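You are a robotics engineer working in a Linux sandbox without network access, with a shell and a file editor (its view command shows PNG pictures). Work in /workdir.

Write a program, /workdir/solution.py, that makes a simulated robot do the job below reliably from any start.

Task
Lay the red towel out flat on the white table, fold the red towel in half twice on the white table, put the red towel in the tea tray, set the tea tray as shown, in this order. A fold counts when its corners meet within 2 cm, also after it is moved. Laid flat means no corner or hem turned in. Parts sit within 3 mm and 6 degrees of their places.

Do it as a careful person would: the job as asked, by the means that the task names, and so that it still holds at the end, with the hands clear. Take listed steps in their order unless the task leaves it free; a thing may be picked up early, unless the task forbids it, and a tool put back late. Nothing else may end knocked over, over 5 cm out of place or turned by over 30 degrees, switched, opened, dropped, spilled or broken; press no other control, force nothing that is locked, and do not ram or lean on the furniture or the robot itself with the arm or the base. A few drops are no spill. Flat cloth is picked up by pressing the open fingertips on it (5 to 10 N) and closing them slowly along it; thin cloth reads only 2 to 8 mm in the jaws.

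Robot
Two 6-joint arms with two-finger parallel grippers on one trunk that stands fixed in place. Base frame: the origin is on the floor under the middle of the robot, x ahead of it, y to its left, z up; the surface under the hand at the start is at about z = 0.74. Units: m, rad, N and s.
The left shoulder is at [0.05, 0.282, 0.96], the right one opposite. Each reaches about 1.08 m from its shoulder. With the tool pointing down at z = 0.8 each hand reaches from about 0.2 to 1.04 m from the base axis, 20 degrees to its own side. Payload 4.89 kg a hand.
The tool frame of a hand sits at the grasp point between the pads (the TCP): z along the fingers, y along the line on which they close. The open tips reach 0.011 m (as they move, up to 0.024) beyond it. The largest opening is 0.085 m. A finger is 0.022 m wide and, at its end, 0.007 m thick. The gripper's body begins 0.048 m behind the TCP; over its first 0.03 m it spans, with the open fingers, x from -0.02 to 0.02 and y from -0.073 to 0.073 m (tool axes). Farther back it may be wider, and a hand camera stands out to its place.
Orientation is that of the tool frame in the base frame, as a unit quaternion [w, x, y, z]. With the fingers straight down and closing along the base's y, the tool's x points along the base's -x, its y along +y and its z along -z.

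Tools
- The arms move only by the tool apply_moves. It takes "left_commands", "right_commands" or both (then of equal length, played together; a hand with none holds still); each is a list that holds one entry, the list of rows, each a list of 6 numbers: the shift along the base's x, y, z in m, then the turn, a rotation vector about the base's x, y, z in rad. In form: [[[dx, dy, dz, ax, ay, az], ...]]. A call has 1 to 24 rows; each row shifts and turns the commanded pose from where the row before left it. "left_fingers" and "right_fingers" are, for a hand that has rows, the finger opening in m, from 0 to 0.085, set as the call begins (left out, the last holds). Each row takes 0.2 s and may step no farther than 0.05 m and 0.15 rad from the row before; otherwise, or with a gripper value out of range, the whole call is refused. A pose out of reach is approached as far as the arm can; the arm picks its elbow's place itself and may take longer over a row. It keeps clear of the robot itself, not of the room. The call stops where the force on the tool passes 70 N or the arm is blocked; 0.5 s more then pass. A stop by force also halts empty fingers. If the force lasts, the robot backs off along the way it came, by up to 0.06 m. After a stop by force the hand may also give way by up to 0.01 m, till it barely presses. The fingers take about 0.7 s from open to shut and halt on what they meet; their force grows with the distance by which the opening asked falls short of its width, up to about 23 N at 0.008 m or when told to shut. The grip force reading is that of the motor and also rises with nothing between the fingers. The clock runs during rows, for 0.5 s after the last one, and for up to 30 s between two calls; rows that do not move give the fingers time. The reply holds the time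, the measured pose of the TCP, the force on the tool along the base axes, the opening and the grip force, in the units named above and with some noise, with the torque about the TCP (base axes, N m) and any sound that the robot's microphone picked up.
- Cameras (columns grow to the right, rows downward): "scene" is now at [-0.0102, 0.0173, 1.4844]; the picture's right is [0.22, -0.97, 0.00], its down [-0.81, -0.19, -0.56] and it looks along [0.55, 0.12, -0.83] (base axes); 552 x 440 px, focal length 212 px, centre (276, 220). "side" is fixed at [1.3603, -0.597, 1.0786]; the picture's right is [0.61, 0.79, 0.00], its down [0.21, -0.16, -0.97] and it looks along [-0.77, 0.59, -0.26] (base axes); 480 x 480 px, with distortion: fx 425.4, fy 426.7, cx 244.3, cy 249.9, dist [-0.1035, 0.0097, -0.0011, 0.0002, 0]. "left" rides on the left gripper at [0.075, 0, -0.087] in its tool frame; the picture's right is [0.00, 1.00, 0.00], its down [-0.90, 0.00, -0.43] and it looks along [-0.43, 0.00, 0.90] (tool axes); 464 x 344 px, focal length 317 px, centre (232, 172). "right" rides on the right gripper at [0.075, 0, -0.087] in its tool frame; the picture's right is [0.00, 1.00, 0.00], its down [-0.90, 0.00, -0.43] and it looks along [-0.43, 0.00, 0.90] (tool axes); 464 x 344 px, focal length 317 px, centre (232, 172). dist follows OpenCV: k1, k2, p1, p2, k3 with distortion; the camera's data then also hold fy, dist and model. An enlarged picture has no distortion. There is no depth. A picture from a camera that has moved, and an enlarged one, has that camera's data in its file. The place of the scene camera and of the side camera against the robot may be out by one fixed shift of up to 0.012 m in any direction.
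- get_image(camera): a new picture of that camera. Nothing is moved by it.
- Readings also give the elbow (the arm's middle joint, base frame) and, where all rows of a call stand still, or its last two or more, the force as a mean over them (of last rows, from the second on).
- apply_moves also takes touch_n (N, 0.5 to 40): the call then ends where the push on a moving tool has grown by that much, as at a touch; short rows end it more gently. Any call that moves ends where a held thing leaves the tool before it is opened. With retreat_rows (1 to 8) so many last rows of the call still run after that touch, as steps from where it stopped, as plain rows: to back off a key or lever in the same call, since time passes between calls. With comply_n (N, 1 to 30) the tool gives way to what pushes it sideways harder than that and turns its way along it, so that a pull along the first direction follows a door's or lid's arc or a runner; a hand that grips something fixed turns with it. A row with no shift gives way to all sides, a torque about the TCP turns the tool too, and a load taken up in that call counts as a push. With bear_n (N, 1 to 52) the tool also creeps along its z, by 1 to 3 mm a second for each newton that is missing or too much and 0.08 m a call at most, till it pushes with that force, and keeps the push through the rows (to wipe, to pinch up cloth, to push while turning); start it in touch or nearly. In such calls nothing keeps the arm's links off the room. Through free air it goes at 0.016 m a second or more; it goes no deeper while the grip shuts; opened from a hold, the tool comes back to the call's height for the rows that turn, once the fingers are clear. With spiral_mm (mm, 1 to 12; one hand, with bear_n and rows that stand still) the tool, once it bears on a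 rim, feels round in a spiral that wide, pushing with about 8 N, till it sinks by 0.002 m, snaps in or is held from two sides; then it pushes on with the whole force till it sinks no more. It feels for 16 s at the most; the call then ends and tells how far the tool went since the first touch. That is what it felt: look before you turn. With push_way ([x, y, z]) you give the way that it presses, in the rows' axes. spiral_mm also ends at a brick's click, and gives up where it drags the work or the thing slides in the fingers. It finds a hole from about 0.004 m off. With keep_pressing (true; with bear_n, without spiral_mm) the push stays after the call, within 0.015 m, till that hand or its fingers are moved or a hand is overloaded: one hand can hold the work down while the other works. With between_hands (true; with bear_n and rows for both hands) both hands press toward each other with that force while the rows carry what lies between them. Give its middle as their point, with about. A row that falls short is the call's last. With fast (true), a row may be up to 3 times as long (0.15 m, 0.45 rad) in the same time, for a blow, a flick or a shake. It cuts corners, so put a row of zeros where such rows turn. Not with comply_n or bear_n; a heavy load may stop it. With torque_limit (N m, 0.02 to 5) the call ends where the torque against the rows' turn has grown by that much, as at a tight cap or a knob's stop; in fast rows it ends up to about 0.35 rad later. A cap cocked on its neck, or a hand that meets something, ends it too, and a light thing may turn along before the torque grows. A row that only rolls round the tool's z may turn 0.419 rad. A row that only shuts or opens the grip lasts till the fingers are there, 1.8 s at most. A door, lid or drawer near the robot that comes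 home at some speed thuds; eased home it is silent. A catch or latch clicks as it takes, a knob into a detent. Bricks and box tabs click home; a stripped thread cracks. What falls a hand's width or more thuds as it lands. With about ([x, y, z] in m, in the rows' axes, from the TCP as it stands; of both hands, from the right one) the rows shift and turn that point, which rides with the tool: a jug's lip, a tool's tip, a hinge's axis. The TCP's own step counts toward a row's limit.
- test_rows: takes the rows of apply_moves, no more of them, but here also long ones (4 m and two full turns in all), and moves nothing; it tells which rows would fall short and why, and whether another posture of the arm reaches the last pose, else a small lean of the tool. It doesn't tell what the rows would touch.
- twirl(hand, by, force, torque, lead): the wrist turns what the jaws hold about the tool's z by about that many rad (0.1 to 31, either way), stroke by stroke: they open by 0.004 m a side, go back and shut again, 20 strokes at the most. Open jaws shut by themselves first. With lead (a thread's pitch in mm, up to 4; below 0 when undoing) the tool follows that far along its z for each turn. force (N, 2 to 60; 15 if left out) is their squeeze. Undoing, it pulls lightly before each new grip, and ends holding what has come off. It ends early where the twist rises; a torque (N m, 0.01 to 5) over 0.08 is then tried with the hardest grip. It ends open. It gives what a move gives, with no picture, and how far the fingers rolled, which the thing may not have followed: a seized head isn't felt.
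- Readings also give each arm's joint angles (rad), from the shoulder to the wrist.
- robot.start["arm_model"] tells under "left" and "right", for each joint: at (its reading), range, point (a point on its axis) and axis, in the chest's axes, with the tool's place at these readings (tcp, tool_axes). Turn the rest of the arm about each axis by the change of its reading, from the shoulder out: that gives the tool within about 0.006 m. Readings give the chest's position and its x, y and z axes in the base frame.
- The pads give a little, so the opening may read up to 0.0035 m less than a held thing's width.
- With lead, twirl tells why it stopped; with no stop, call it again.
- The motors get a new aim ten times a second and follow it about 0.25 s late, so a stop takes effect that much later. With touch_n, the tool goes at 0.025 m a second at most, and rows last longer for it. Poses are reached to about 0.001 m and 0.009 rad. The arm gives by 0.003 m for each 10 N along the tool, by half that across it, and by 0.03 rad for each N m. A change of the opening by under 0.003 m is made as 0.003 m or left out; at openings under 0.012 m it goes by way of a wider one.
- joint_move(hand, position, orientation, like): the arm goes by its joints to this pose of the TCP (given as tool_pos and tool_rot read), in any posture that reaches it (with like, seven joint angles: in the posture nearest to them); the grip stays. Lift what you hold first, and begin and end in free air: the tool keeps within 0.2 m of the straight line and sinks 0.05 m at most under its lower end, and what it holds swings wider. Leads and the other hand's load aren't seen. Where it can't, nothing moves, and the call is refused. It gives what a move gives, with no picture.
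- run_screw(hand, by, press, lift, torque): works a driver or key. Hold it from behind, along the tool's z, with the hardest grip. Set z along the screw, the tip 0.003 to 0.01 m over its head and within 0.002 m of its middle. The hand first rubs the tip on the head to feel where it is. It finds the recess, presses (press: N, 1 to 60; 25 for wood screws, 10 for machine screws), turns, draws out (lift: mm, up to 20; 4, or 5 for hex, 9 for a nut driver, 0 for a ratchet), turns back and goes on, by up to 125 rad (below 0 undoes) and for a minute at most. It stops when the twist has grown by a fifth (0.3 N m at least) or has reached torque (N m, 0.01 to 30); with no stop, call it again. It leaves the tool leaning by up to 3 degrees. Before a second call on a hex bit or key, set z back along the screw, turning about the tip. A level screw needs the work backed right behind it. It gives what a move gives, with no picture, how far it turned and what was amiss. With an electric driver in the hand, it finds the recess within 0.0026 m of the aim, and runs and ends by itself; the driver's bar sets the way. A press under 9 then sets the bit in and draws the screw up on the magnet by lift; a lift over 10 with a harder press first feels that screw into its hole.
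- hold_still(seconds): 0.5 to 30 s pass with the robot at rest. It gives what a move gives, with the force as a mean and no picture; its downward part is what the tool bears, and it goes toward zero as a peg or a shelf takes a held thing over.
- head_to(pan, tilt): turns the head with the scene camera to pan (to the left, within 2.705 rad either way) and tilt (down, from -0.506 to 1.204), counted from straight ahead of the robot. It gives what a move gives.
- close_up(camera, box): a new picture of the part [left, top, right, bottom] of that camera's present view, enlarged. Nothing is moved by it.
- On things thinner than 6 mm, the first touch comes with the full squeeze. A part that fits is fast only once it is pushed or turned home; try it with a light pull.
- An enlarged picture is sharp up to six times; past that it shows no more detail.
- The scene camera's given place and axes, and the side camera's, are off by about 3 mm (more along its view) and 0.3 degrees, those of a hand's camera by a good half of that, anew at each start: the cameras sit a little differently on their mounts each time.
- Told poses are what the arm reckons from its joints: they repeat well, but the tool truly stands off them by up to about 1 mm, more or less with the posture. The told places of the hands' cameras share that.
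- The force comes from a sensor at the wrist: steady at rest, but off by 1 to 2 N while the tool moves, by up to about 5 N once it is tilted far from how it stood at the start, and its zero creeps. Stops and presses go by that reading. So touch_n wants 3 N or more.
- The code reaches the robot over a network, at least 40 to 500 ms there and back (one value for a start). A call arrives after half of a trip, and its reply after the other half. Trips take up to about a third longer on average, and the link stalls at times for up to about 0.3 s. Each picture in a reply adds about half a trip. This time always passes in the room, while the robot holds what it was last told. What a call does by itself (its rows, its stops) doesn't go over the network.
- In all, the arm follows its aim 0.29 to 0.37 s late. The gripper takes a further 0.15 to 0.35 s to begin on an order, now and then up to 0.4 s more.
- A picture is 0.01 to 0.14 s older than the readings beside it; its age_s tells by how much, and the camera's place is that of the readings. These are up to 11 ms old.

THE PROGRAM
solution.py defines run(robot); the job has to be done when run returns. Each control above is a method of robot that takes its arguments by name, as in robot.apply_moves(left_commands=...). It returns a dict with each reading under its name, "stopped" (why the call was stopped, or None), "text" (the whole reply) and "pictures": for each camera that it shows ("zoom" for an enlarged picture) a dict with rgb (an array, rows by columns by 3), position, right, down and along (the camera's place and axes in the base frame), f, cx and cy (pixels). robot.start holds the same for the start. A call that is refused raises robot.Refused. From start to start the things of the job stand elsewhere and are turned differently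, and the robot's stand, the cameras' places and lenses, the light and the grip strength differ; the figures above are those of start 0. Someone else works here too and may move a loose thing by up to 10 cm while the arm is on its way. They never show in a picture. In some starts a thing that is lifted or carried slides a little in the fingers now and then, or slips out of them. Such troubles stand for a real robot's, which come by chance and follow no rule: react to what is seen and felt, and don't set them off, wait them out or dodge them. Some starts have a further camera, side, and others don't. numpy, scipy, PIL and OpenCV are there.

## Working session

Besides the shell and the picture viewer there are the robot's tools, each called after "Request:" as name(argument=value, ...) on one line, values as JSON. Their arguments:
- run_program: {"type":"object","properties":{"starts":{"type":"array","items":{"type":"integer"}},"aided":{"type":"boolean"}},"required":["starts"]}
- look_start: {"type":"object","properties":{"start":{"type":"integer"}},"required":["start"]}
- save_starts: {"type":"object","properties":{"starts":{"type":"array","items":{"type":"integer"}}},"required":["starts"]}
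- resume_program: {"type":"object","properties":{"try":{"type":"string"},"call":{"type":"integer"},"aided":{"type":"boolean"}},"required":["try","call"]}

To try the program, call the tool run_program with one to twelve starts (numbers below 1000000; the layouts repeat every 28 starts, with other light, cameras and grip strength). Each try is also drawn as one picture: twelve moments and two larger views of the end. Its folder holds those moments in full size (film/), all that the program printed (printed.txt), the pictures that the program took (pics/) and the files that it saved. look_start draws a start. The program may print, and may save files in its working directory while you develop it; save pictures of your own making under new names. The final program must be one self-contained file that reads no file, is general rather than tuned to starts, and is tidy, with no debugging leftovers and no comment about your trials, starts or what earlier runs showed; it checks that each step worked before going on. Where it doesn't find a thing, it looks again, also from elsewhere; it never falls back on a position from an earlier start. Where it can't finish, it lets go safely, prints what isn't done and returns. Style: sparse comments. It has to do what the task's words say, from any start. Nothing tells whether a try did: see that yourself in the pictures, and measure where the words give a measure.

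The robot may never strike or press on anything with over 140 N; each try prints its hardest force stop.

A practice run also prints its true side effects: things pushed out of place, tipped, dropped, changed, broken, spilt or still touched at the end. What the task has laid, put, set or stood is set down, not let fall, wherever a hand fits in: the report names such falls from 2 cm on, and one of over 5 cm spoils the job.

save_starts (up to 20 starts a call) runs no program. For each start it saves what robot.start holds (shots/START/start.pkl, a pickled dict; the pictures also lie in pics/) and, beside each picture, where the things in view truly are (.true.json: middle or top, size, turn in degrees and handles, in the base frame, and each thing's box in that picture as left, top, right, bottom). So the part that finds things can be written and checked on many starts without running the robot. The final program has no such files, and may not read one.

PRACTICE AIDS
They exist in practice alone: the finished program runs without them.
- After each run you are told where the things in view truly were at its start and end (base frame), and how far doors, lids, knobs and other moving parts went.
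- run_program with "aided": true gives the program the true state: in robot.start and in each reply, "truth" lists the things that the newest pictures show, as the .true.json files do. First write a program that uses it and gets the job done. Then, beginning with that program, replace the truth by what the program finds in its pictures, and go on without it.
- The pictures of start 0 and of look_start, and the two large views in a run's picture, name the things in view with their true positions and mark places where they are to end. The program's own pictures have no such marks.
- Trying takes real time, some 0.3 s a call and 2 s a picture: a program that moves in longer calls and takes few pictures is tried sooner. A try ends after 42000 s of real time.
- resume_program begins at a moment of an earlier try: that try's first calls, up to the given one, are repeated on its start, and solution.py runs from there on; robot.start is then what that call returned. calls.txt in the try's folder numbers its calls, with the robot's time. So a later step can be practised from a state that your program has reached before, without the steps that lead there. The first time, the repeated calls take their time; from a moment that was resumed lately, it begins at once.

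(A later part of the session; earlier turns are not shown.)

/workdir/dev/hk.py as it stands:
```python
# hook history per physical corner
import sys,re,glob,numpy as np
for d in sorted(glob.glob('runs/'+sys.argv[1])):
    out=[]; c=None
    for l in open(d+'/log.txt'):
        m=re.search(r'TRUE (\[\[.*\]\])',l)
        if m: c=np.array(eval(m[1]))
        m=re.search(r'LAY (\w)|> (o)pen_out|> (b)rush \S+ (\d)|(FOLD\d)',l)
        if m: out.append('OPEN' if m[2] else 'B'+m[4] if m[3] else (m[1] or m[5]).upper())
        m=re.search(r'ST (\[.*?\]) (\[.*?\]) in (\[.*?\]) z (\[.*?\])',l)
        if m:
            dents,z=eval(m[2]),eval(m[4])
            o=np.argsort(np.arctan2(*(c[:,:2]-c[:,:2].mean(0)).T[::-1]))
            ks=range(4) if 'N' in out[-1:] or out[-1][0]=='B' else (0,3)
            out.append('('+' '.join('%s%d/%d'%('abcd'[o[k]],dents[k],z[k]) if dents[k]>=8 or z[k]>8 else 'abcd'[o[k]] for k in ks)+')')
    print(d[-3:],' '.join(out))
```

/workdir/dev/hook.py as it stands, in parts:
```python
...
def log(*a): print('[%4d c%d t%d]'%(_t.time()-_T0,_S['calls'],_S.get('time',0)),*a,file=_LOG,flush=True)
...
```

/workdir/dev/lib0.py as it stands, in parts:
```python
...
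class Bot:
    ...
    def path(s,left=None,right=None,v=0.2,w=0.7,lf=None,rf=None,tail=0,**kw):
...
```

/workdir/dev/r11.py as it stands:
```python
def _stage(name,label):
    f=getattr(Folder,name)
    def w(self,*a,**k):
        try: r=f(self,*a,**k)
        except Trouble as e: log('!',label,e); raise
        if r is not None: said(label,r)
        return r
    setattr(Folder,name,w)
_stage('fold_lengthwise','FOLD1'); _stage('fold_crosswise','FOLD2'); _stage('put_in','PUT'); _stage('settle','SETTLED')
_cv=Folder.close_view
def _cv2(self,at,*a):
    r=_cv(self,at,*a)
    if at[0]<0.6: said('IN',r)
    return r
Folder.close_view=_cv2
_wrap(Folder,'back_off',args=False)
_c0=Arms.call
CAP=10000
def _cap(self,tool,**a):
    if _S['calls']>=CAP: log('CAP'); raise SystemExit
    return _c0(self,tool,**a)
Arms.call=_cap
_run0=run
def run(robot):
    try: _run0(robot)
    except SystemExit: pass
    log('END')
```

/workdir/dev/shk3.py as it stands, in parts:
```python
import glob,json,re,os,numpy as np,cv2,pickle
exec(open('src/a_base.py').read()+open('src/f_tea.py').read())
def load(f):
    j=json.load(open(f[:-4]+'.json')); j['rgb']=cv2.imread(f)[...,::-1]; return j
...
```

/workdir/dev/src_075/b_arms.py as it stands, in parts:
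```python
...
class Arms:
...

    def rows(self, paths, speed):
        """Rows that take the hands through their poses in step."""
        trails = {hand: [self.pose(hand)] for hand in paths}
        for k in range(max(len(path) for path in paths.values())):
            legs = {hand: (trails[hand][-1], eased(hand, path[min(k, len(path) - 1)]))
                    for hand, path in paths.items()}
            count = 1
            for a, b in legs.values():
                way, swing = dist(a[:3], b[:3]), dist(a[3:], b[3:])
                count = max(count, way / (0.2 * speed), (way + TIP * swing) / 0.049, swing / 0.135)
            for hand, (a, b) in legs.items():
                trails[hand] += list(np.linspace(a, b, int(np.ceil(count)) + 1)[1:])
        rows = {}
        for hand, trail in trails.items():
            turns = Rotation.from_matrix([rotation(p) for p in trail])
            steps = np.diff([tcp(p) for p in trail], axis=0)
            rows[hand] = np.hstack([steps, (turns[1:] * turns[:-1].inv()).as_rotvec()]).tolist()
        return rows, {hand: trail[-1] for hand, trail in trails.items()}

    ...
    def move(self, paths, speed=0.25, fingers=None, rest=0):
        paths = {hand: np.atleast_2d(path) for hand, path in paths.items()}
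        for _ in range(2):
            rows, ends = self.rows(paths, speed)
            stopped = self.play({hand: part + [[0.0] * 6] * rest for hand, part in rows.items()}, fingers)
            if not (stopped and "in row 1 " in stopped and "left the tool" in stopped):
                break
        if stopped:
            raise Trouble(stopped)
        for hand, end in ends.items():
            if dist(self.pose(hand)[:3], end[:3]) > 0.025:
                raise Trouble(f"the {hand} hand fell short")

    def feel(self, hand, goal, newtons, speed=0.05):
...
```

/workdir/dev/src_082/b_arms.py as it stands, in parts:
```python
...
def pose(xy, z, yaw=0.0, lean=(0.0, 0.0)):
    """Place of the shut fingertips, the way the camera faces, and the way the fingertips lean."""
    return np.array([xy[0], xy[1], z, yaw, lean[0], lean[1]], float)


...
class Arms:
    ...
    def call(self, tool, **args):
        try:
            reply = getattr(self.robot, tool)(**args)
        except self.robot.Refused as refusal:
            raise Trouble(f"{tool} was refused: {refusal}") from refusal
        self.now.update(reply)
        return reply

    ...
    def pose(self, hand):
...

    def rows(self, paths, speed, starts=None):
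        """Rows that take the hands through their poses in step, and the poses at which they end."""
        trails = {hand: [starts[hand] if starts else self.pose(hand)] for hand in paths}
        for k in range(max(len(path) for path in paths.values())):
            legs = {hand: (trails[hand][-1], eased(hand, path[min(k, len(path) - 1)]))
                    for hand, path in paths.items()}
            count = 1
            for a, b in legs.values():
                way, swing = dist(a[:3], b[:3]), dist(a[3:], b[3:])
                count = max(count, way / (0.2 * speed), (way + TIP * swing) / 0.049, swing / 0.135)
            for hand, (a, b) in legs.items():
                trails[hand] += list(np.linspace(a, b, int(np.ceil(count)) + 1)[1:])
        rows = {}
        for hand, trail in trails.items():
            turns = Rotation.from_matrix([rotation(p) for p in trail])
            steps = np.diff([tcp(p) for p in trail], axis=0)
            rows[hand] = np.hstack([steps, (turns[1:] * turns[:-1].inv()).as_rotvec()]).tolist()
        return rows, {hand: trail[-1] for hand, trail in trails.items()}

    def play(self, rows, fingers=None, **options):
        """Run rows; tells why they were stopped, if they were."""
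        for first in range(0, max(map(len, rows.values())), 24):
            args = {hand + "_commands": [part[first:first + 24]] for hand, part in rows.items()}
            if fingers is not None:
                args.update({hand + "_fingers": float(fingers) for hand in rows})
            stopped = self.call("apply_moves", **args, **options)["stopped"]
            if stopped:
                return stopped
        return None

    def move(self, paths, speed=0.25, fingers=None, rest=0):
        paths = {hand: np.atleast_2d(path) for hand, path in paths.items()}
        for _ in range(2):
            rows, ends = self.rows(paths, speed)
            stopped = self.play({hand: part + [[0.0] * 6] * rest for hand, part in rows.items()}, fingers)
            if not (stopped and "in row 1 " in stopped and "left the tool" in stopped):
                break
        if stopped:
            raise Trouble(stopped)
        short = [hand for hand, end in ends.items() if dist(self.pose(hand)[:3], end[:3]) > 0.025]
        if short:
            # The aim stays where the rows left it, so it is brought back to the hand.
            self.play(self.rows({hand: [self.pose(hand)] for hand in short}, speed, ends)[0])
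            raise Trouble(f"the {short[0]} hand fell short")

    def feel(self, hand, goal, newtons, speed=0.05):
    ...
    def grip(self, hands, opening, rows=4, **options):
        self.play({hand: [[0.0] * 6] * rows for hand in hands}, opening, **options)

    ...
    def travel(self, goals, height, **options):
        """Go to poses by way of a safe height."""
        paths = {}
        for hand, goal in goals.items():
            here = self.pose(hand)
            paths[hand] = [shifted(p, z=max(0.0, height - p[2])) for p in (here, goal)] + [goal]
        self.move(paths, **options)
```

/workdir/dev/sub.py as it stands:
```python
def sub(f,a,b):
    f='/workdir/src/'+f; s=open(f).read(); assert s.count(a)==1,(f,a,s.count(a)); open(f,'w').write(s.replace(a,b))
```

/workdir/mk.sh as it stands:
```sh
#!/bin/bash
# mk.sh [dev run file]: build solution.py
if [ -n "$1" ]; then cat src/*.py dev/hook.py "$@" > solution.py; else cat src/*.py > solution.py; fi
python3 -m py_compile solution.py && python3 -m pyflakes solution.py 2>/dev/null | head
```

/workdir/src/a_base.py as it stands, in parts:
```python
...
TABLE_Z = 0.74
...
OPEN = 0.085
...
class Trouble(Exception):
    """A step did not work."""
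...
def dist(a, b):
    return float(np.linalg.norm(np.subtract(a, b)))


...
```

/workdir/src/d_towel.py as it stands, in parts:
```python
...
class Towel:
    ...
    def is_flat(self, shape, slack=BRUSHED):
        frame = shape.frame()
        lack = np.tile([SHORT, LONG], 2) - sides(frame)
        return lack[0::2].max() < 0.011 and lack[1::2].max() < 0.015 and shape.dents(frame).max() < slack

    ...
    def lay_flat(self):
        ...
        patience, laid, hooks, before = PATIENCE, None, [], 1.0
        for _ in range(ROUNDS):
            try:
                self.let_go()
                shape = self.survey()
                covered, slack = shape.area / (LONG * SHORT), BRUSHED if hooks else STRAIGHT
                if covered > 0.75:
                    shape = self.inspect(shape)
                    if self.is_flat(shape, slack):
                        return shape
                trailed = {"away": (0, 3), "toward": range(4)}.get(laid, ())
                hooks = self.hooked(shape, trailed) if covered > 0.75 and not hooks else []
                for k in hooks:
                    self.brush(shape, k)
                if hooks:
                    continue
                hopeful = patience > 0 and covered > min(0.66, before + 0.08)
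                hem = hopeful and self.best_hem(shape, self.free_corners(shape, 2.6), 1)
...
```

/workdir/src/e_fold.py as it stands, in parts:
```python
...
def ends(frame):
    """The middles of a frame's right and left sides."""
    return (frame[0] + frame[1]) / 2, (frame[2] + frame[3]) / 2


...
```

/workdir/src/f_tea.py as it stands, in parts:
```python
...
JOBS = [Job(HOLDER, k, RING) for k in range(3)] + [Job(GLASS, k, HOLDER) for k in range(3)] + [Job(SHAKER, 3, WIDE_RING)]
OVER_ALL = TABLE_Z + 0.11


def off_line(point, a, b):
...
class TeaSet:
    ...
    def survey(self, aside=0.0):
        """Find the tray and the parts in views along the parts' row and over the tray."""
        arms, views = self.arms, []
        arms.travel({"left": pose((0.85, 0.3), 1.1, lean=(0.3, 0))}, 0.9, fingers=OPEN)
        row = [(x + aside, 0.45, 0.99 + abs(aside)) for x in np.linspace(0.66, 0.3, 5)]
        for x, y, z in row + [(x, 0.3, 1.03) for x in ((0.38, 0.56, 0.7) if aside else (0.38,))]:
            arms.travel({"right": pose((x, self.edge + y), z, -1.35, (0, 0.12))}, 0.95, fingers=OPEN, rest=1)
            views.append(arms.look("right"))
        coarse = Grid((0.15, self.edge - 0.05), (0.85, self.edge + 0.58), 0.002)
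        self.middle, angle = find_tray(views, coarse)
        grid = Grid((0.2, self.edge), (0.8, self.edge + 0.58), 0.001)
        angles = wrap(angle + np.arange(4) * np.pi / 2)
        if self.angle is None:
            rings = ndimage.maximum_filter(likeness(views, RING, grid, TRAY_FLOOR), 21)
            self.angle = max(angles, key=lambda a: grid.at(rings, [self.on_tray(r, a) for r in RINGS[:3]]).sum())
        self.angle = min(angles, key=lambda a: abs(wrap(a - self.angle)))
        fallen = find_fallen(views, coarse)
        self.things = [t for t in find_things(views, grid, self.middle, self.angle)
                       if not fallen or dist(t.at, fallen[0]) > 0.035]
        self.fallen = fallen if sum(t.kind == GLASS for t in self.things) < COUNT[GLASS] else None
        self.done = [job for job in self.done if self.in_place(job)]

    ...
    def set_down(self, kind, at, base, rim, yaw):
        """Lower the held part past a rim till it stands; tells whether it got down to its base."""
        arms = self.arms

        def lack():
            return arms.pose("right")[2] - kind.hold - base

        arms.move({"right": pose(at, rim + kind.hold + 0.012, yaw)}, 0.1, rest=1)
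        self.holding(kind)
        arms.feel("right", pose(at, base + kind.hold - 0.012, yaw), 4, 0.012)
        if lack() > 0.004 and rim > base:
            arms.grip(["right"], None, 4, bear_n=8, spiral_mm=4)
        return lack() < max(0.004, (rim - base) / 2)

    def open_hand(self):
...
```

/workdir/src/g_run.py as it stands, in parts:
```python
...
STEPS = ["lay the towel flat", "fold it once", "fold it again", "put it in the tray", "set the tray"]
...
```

View /workdir/v/m1.png

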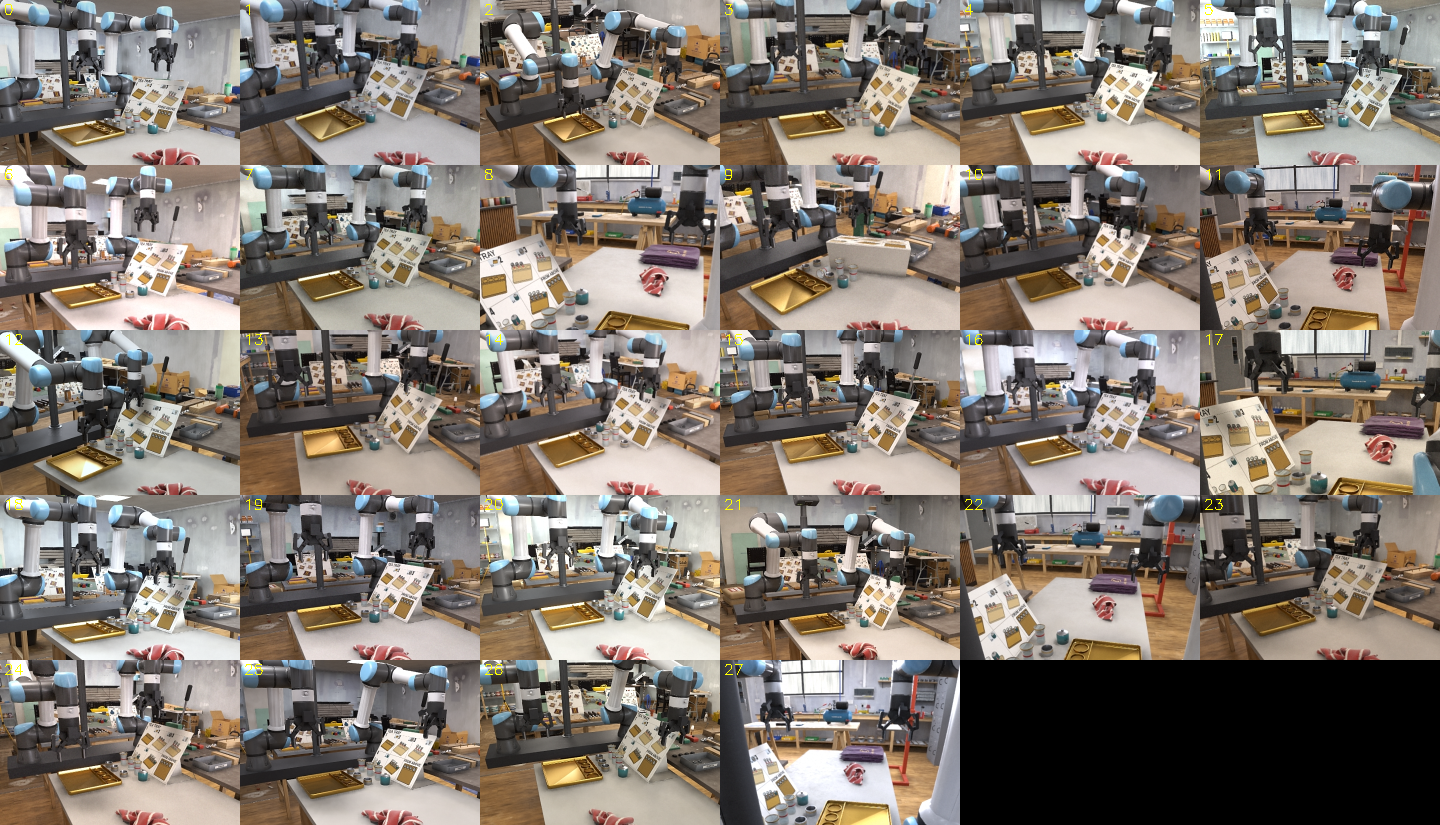

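```bash
cd /workdir; cp -r src dev/src_088; cat dev/sub.py; python3 - <<'EOF'
import sys; sys.path.insert(0,'dev')
from sub import sub
sub('b_arms.py','''            stopped = self.call("apply_moves", **args, **options)["stopped"]
            if stopped:
                return stopped
        return None
''','''            reply = self.call("apply_moves", **args, **options)
            if reply["stopped"] or "out of reach" in reply["text"]:
                break
        return reply["stopped"]
''')
sub('b_arms.py','''        short = [hand for hand, end in ends.items() if dist(self.pose(hand)[:3], end[:3]) > 0.025]
        if short:
            # The aim stays where the rows left it, so it is brought back to the hand.
            self.play(self.rows({hand: [self.pose(hand)] for hand in short}, speed, ends)[0])
            raise Trouble(f"the {short[0]} hand fell short")
''','''        for hand, end in ends.items():
            if dist(self.pose(hand)[:3], end[:3]) > 0.025:
                raise Trouble(f"the {hand} hand fell short")
''')
sub('b_arms.py','''    def rows(self, paths, speed, starts=None):''','''    def rows(self, paths, speed):''')
sub('b_arms.py','''{hand: [starts[hand] if starts else self.pose(hand)] for hand in paths}''','''{hand: [self.pose(hand)] for hand in paths}''')
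sub('f_tea.py','''        arms.travel({"left": pose((0.85, 0.3), 1.1, lean=(0.3, 0))}, 0.9, fingers=OPEN)
''','''        arms.travel({"left": ALOFT}, 0.9, fingers=OPEN)
''')
sub('f_tea.py','''OVER_ALL = TABLE_Z + 0.11
''','''OVER_ALL = TABLE_Z + 0.11
ALOFT = pose((0.7, 0.3), 1.4, lean=(0.8, 0))  # the left upper arm upright, out of the right wrist's way
''')
sub('f_tea.py','''        def lack():
            return arms.pose("right")[2] - kind.hold - base

''','''        def past_rim():
            return arms.pose("right")[2] - kind.hold < rim - 0.005

''')
sub('f_tea.py','''        if lack() > 0.004 and rim > base:
            arms.grip(["right"], None, 4, bear_n=8, spiral_mm=4)
        return lack() < max(0.004, (rim - base) / 2)
''','''        if rim > base and not past_rim():
            arms.grip(["right"], None, 4, bear_n=8, spiral_mm=4)
        return past_rim()
''')
sub('f_tea.py','''Lower the held part past a rim till it stands; tells whether it got down to its base.''','''Lower the held part till it stands; tells whether it got past a rim.''')
sub('d_towel.py','''                    if self.is_flat(shape, slack):
''','''                    if laid == "toward" and self.is_flat(shape, slack):
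''')
EOF
grep -rh "out of reach" runs/0[5-8]*/printed.txt | head -3
```

```text
def sub(f,a,b):
    f='/workdir/src/'+f; s=open(f).read(); assert s.count(a)==1,(f,a,s.count(a)); open(f,'w').write(s.replace(a,b))
Trying again: the towel is out of reach
Trying again: the towel is out of reach
Trying again: the towel is out of reach
```

```bash
cd /workdir; python3 - <<'EOF'
import glob,re,collections
res=collections.defaultdict(list)
for f in sorted(glob.glob('runs/08[3-8]_start*/log.txt')):
    last=None; pend=[]; laid=None
    for l in open(f):
        m=re.search(r'ST (\[.*?\]) (\[.*?\]) in (\[.*?\]) z (\[.*?\])',l)
        if 'LAY' in l: laid=l.split()[-1]; pend=[]
        if '> brush' in l: pend.append(int(l.split()[-1]))
        if m:
            cur=[eval(x) for x in m.groups()]
            for k in pend:
                if last: res[(k,laid=='near')].append('%d/z%d/i%d>%d/z%d'%(last[1][k],last[3][k],last[2][k],cur[1][k],cur[3][k]))
            pend=[]; last=cur
for k in sorted(res): print(k,len(res[k]),' '.join(res[k]))
EOF
python3 dev/hk.py '088*' | cut -c1-260
```

```text
(0, False) 2 8/z1/i3>2/z1 10/z1/i0>9/z1
(1, True) 1 8/z18/i1>1/z9
(2, True) 6 11/z18/i5>3/z15 13/z11/i4>6/z11 17/z22/i4>61/z11 19/z20/i5>43/z5 13/z15/i5>9/z17 12/z14/i3>7/z16
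(3, False) 17 8/z1/i0>8/z1 9/z1/i0>8/z1 22/z1/i0>37/z8 25/z1/i9>18/z1 9/z20/i3>4/z14 9/z1/i1>8/z1 15/z1/i9>16/z1 15/z1/i9>15/z1 16/z10/i2>5/z11 8/z1/i0>7/z1 25/z1/i10>25/z1 8/z6/i0>7/z5 21/z1/i11>24/z1 14/z1/i6>13/z1 21/z6/i0>9/z1 9/z10/i0>8/z9 15/z1/i4>13/z1
(3, True) 2 8/z1/i1>3/z1 8/z3/i0>3/z4
186 OPEN F (c b) N (c d a b) FOLD1 FOLD2
187 OPEN F (c b) N (c d5/13 a b) FOLD1 FOLD2
188 OPEN F (c b) FOLD1 OPEN F (c b) FOLD1 FOLD2
189 OPEN F (c b) N (c d8/18 a b) B1 (c d1/9 a b) FOLD1 FOLD2
190 OPEN F (c b9/1) B3 (c d a b8/1) FOLD1 OPEN F (c b15/1) B3 (c d a b16/1) O (d a) N (d c b5/14 a8/1) B3 (d c b4/14 a) O (c b15/1) B3 (c d a b15/1) O (d a) N (d c b4/13 a) FOLD1 FOLD2
191 OPEN F (c b24/1) O (d a) N (d c b13/11 a) B2 (d c b6/11 a) FOLD1 FOLD2
192 OPEN O F O (d a) O O (d a16/10) B3 (d c b6/19 a5/11) O O O (c b8/1) B3 (c d9/4 a28/6 b) N (c d a b) FOLD1 FOLD2
193 OPEN F (c b5/9) N (c d3/9 a b) FOLD1 FOLD2
194 OPEN F (c b) FOLD1 OPEN F (c b25/1) B3 (c d a b25/1) O (d a) N (d c b17/22 a) B2 (d c b61/11 a11/5) F (d a8/6) B3 (d c3/18 b20/12 a) N (d c b2/17 a8/3) B3 (d c b2/17 a) O (c b21/1) B3 (c d a12/13 b24/1) O (d a3/10) N (d c b19/20 a) B2 (d c b43/5 a) O (d a)
195 OPEN F (c b) N (c d4/10 a b) FOLD1 FOLD2
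196 OPEN F (c b) N (c d a b) FOLD1 FOLD2
197 OPEN F (c b) N (c d7/13 a b) FOLD1 FOLD2
```

```bash
cd /workdir; ls shots/9 shots/9/pics; python3 - <<'EOF'
import json,glob
for f in glob.glob('shots/9/pics/*side*.true.json'):
    d=json.load(open(f)); d=d if isinstance(d,list) else d.get('things',d)
    for t in d: print({k:v for k,v in t.items() if k in('name','centre','middle','size','tilt','turn','foot_top_z','top_z')})
EOF
ls -d runs/*start9 runs/*start37 runs/*start121 runs/*start149 runs/*start177 2>/dev/null
```

```text
shots/9:
pics
start.pkl

shots/9/pics:
000_left.json
000_left.png
000_left.true.json
000_right.json
000_right.png
000_right.true.json
000_scene.json
000_scene.png
000_scene.true.json
000_side.json
000_side.png
000_side.true.json
{'name': 'red towel', 'centre': [0.93, -0.099, 0.768], 'top_z': 0.814}
{'name': 'white table', 'size': [1.32, 0.72]}
{'name': 'tea tray', 'size': [0.28, 0.194]}
{'name': 'glass holder', 'centre': [0.273, 0.043, 0.755], 'size': [0.048, 0.048, 0.03], 'tilt': 0, 'foot_top_z': [0.74, 0.77]}
{'name': 'gold-rimmed tea glass', 'centre': [0.544, 0.14, 0.78], 'size': [0.05, 0.048, 0.08], 'tilt': 0, 'foot_top_z': [0.74, 0.82]}
{'name': 'glass holder', 'centre': [0.271, 0.129, 0.755], 'size': [0.048, 0.048, 0.03], 'tilt': 0, 'foot_top_z': [0.74, 0.77]}
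{'name': 'gold-rimmed tea glass', 'centre': [0.391, 0.078, 0.762], 'size': [0.05, 0.048, 0.08], 'tilt': 87, 'foot_top_z': [0.726, 0.798]}
{'name': 'glass holder', 'centre': [0.449, 0.065, 0.755], 'size': [0.048, 0.048, 0.03], 'tilt': 0, 'foot_top_z': [0.74, 0.77]}
{'name': 'gold-rimmed tea glass', 'centre': [0.448, 0.141, 0.781], 'size': [0.05, 0.048, 0.08], 'tilt': 5, 'foot_top_z': [0.739, 0.824]}
{'name': 'sugar shaker', 'centre': [0.547, 0.061, 0.772], 'size': [0.056, 0.056, 0.064], 'tilt': 0, 'foot_top_z': [0.74, 0.804]}
{'name': 'tea tray leaflet', 'centre': [0.502, 0.335, 0.875], 'size': [0.42, 0.193, 0.265], 'tilt': 71, 'foot_top_z': [0.74, 1.01]}
{'name': 'tea tray', 'centre': [0.395, -0.145, 0.752], 'size': [0.29, 0.29, 0.024], 'tilt': 0, 'foot_top_z': [0.74, 0.764]}
{'name': 'button press ram', 'centre': [0.36, 0.5, 0.896]}
{'name': 'button press lever', 'centre': [0.375, 0.532, 1.125]}
{'name': 'upholstery button', 'centre': [0.52, 0.54, 0.806], 'size': [0.028, 0.028, 0.012], 'tilt': 0, 'foot_top_z': [0.8, 0.812]}
{'name': 'fixings tray', 'centre': [0.662, 0.524, 0.82], 'size': [0.2, 0.13, 0.04], 'tilt': 0, 'foot_top_z': [0.8, 0.84]}
runs/004_start9
runs/059_start9
```

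Request:
look_start(start=37)

```text
time: 0.0
left_tool_pos: [0.5353, 0.1672, 1.0494]
left_tool_rot: [0.0, 0.0, 1.0, 0.0]
left_contact_force: [0.0, 0.0, 0.0]
left_moment: [0.0, 0.0, 0.0]
left_grip_width: 0.0852
left_grasp_force: 0.2
left_joint angles: [0.237, 0.094, 0.0, 1.712, 1.806, 1.571, 0.237]
left_elbow: [0.0969, 0.4042, 1.3829]
right_tool_pos: [0.6812, -0.3866, 1.0837]
right_tool_rot: [-0.001, 0.001, 1.0, 0.0]
right_contact_force: [0.0, 0.0, 0.0]
right_moment: [0.0, 0.0, 0.0]
right_grip_width: 0.0852
right_grasp_force: 0.0
right_joint angles: [-0.164, 0.281, 0.0, 1.398, 1.677, 1.571, -0.162]
right_elbow: [0.178, -0.4319, 1.368]
chest position: [-0.0002, -0.0001, 0.9598]
chest axes: [[1.0, 0.0, 0.0], [0.0, 1.0, 0.0], [0.0, 0.0, 1.0]]
head pan, tilt: [0.052, 0.949]
pictures: runs/094_start37/pics/000_scene.png, runs/094_start37/pics/000_right.png, runs/094_start37/pics/000_left.png, runs/094_start37/pics/000_side.png
```

```bash
cd /workdir; python3 - <<'EOF'
import cv2,numpy as np
a=[cv2.imread(f) for f in ('runs/094_start37/pics/000_scene.png','runs/094_start37/pics/000_side.png','shots/9/pics/000_side.png')]
a=[cv2.resize(x,(int(x.shape[1]*480/x.shape[0]),480)) for x in a]
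cv2.imwrite('v/m1.png',np.hstack(a))
EOF
```

```text
(no output)
```

View /workdir/v/m1.png

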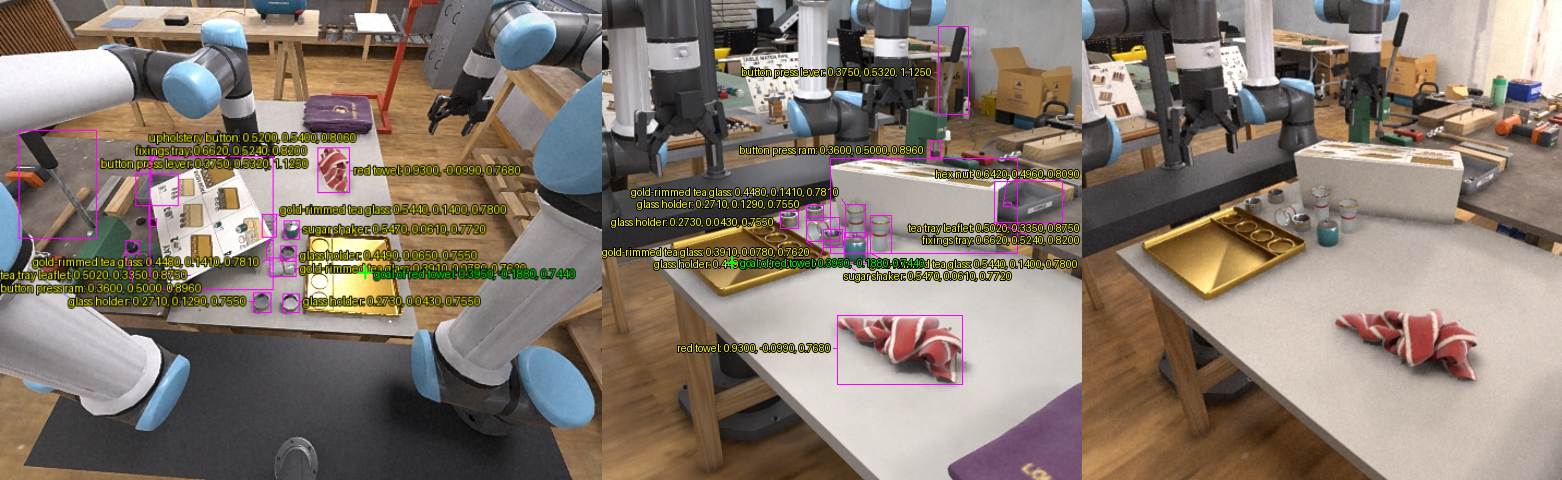

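```bash
cd /workdir; cut -c1-200 runs/059_start9/log.txt | head -50; cat runs/059_start9/printed.txt | tail -12; ls runs/059_start9/pics | head -30 | tr '\n' ' '
```

```text
[   2 c2 t2] < survey O(0.202)  TRUE [[0.955, -0.094, 0.741], [1.036, -0.099, 0.741], [0.87, -0.072, 0.755], [0.772, -0.155, 0.743]] sides [81, 168, 128, 192] top 0.814 open 0.17
[   2 c2 t2] edge -0.32999999999999985
000_left.json 000_left.png 000_right.json 000_right.png 000_scene.json 000_scene.png 000_side.json 000_side.png 002_right.json 002_right.png 006_right.json 006_right.png 009_right.json 009_right.png 011_right.json 011_right.png 013_right.json 013_right.png 016_right.json 016_right.png 018_right.json 018_right.png 
```

```bash
cd /workdir; cat > dev/p.py <<'EOF'
CAP=300
def stow_towel(towel,tea,done):
    done+=STEPS[:4]
EOF
./mk.sh dev/r11.py dev/p.py
```

```text
(no output)
```

Request:
run_program(starts=[37,197], aided=true)

```text
start 37: the program ran to its end; ended at 269 s after 168 calls; force stops 0; side effects: none; picture: runs/095_start37/film.png
truly, at the start (base frame, m): red towel middle [0.93, -0.099, 0.768], its own corners [[0.955, -0.094, 0.741], [1.036, -0.099, 0.741], [0.87, -0.072, 0.755], [0.772, -0.155, 0.743]], 17% lying open; white table top [0.87, 0.035, 0.74], turned 0.0 degrees; tea tray top [0.395, -0.188, 0.744], turned 0.0 degrees; glass holder middle [0.273, 0.043, 0.755], turned 1.0 degrees; gold-rimmed tea glass middle [0.544, 0.14, 0.78], turned 153.0 degrees; glass holder middle [0.271, 0.129, 0.755], turned -1.0 degrees; gold-rimmed tea glass middle [0.391, 0.078, 0.762], turned 13.0 degrees; glass holder middle [0.449, 0.065, 0.755], turned 106.0 degrees; gold-rimmed tea glass middle [0.448, 0.141, 0.781], turned 13.0 degrees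; sugar shaker middle [0.547, 0.061, 0.772], turned -1.0 degrees; tea tray leaflet middle [0.502, 0.335, 0.875], turned 29.0 degrees; button press lever middle [0.375, 0.532, 1.125], turned to -0.0 degrees (shut 0.0, open 80.0); button press ram middle [0.36, 0.5, 0.896], slid to 0.0 (shut 0.0, open 0.042); hex nut middle [0.642, 0.496, 0.809], turned 90.0 degrees; upholstery button middle [0.52, 0.54, 0.806], turned 90.0 degrees; fixings tray middle [0.662, 0.524, 0.82], turned 90.0 degrees
truly, at the end (base frame, m): red towel middle [0.93, -0.099, 0.768], its own corners [[0.955, -0.094, 0.741], [1.036, -0.099, 0.741], [0.87, -0.072, 0.755], [0.772, -0.155, 0.743]], 17% lying open; white table top [0.87, 0.035, 0.74], turned 0.0 degrees; tea tray top [0.395, -0.188, 0.744], turned 0.0 degrees; glass holder middle [0.273, 0.043, 0.755], turned 1.0 degrees; gold-rimmed tea glass middle [0.544, 0.14, 0.78], turned 153.0 degrees; glass holder middle [0.271, 0.129, 0.755], turned -1.0 degrees; gold-rimmed tea glass middle [0.391, 0.078, 0.762], turned 13.0 degrees; glass holder middle [0.449, 0.065, 0.755], turned 106.0 degrees; gold-rimmed tea glass middle [0.446, 0.144, 0.78], turned 13.0 degrees; sugar shaker middle [0.547, 0.061, 0.772], turned -1.0 degrees; tea tray leaflet middle [0.501, 0.338, 0.873], turned 27.0 degrees; tea tray middle [0.395, -0.145, 0.752], turned 0.0 degrees; button press ram middle [0.36, 0.5, 0.896], slid to 0.0 (shut 0.0, open 0.042)
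truly, parts that move: button press lever turns from 0 (shut) to 80 (open) degrees: -0 at the start, -0 to -0 on the way, -0 at the end; button press ram slides from 0 (shut) to 42 (open) mm: 0 at the start, 0 to 0 on the way, 0 at the end
Trying again: the fallen glass is not where it was
Trying again: the fallen glass is not where it was
Trying again: the fallen glass is not where it was
Trying again: the fallen glass is not where it was
Trying again: the fingers met something at the fallen glass
Trying again: the fingers met something at the fallen glass
Trying again: the fingers met something at the fallen glass
Trying again: the fingers met something at the fallen glass
Stopped: these are not in place: glass holder, glass holder, glass holder, tea glass, tea glass, tea glass, sugar shaker
Not done: set the tray

start 197: the program ran to its end; ended at 257 s after 143 calls; force stops 0; side effects: none; picture: runs/095_start197/film.png
truly, at the start (base frame, m): red towel middle [0.93, -0.049, 0.768], its own corners [[0.955, -0.044, 0.741], [1.036, -0.049, 0.741], [0.87, -0.022, 0.755], [0.772, -0.105, 0.743]], 17% lying open; white table top [0.87, 0.085, 0.74], turned 0.0 degrees; tea tray top [0.395, -0.138, 0.744], turned 0.0 degrees; glass holder middle [0.262, 0.101, 0.755], turned 26.0 degrees; gold-rimmed tea glass middle [0.239, 0.189, 0.78], turned -7.0 degrees; glass holder middle [0.365, 0.111, 0.755], turned 13.0 degrees; gold-rimmed tea glass middle [0.326, 0.189, 0.78], turned -16.0 degrees; glass holder middle [0.444, 0.1, 0.755], turned 1.0 degrees; gold-rimmed tea glass middle [0.447, 0.19, 0.78], turned 50.0 degrees; sugar shaker middle [0.519, 0.099, 0.772], turned -3.0 degrees; tea tray leaflet middle [0.44, 0.344, 0.873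], turned 0.0 degrees; upholstery button middle [0.52, 0.5, 0.806], turned 90.0 degrees; upholstery button middle [0.52, 0.545, 0.806], turned 90.0 degrees; button press ram middle [0.36, 0.55, 0.896], slid to 0.0 (shut 0.0, open 0.042); button press lever middle [0.375, 0.582, 1.125], turned to -0.0 degrees (shut 0.0, open 80.0); upholstery button middle [0.52, 0.59, 0.806], turned 90.0 degrees
truly, at the end (base frame, m): red towel middle [0.93, -0.049, 0.768], its own corners [[0.955, -0.044, 0.741], [1.036, -0.049, 0.741], [0.87, -0.022, 0.755], [0.772, -0.105, 0.743]], 17% lying open; white table top [0.87, 0.085, 0.74], turned 0.0 degrees; tea tray top [0.395, -0.138, 0.744], turned 0.0 degrees; glass holder middle [0.289, 0.006, 0.759], turned 55.0 degrees; gold-rimmed tea glass middle [0.421, 0.005, 0.789], turned -18.0 degrees; glass holder middle [0.356, 0.005, 0.759], turned 31.0 degrees; gold-rimmed tea glass middle [0.29, 0.006, 0.789], turned -14.0 degrees; glass holder middle [0.421, 0.006, 0.759], turned -44.0 degrees; gold-rimmed tea glass middle [0.356, 0.006, 0.789], turned 49.0 degrees; sugar shaker middle [0.493, 0.006, 0.776], turned -3.0 degrees; tea tray middle [0.395, -0.095, 0.752], turned 0.0 degrees; tea tray leaflet middle [0.44, 0.344, 0.873], turned 0.0 degrees
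truly, parts that move: button press ram slides from 0 (shut) to 42 (open) mm: 0 at the start, 0 to 0 on the way, 0 at the end; button press lever turns from 0 (shut) to 80 (open) degrees: -0 at the start, -0 to -0 on the way, -0 at the end
Done.
```

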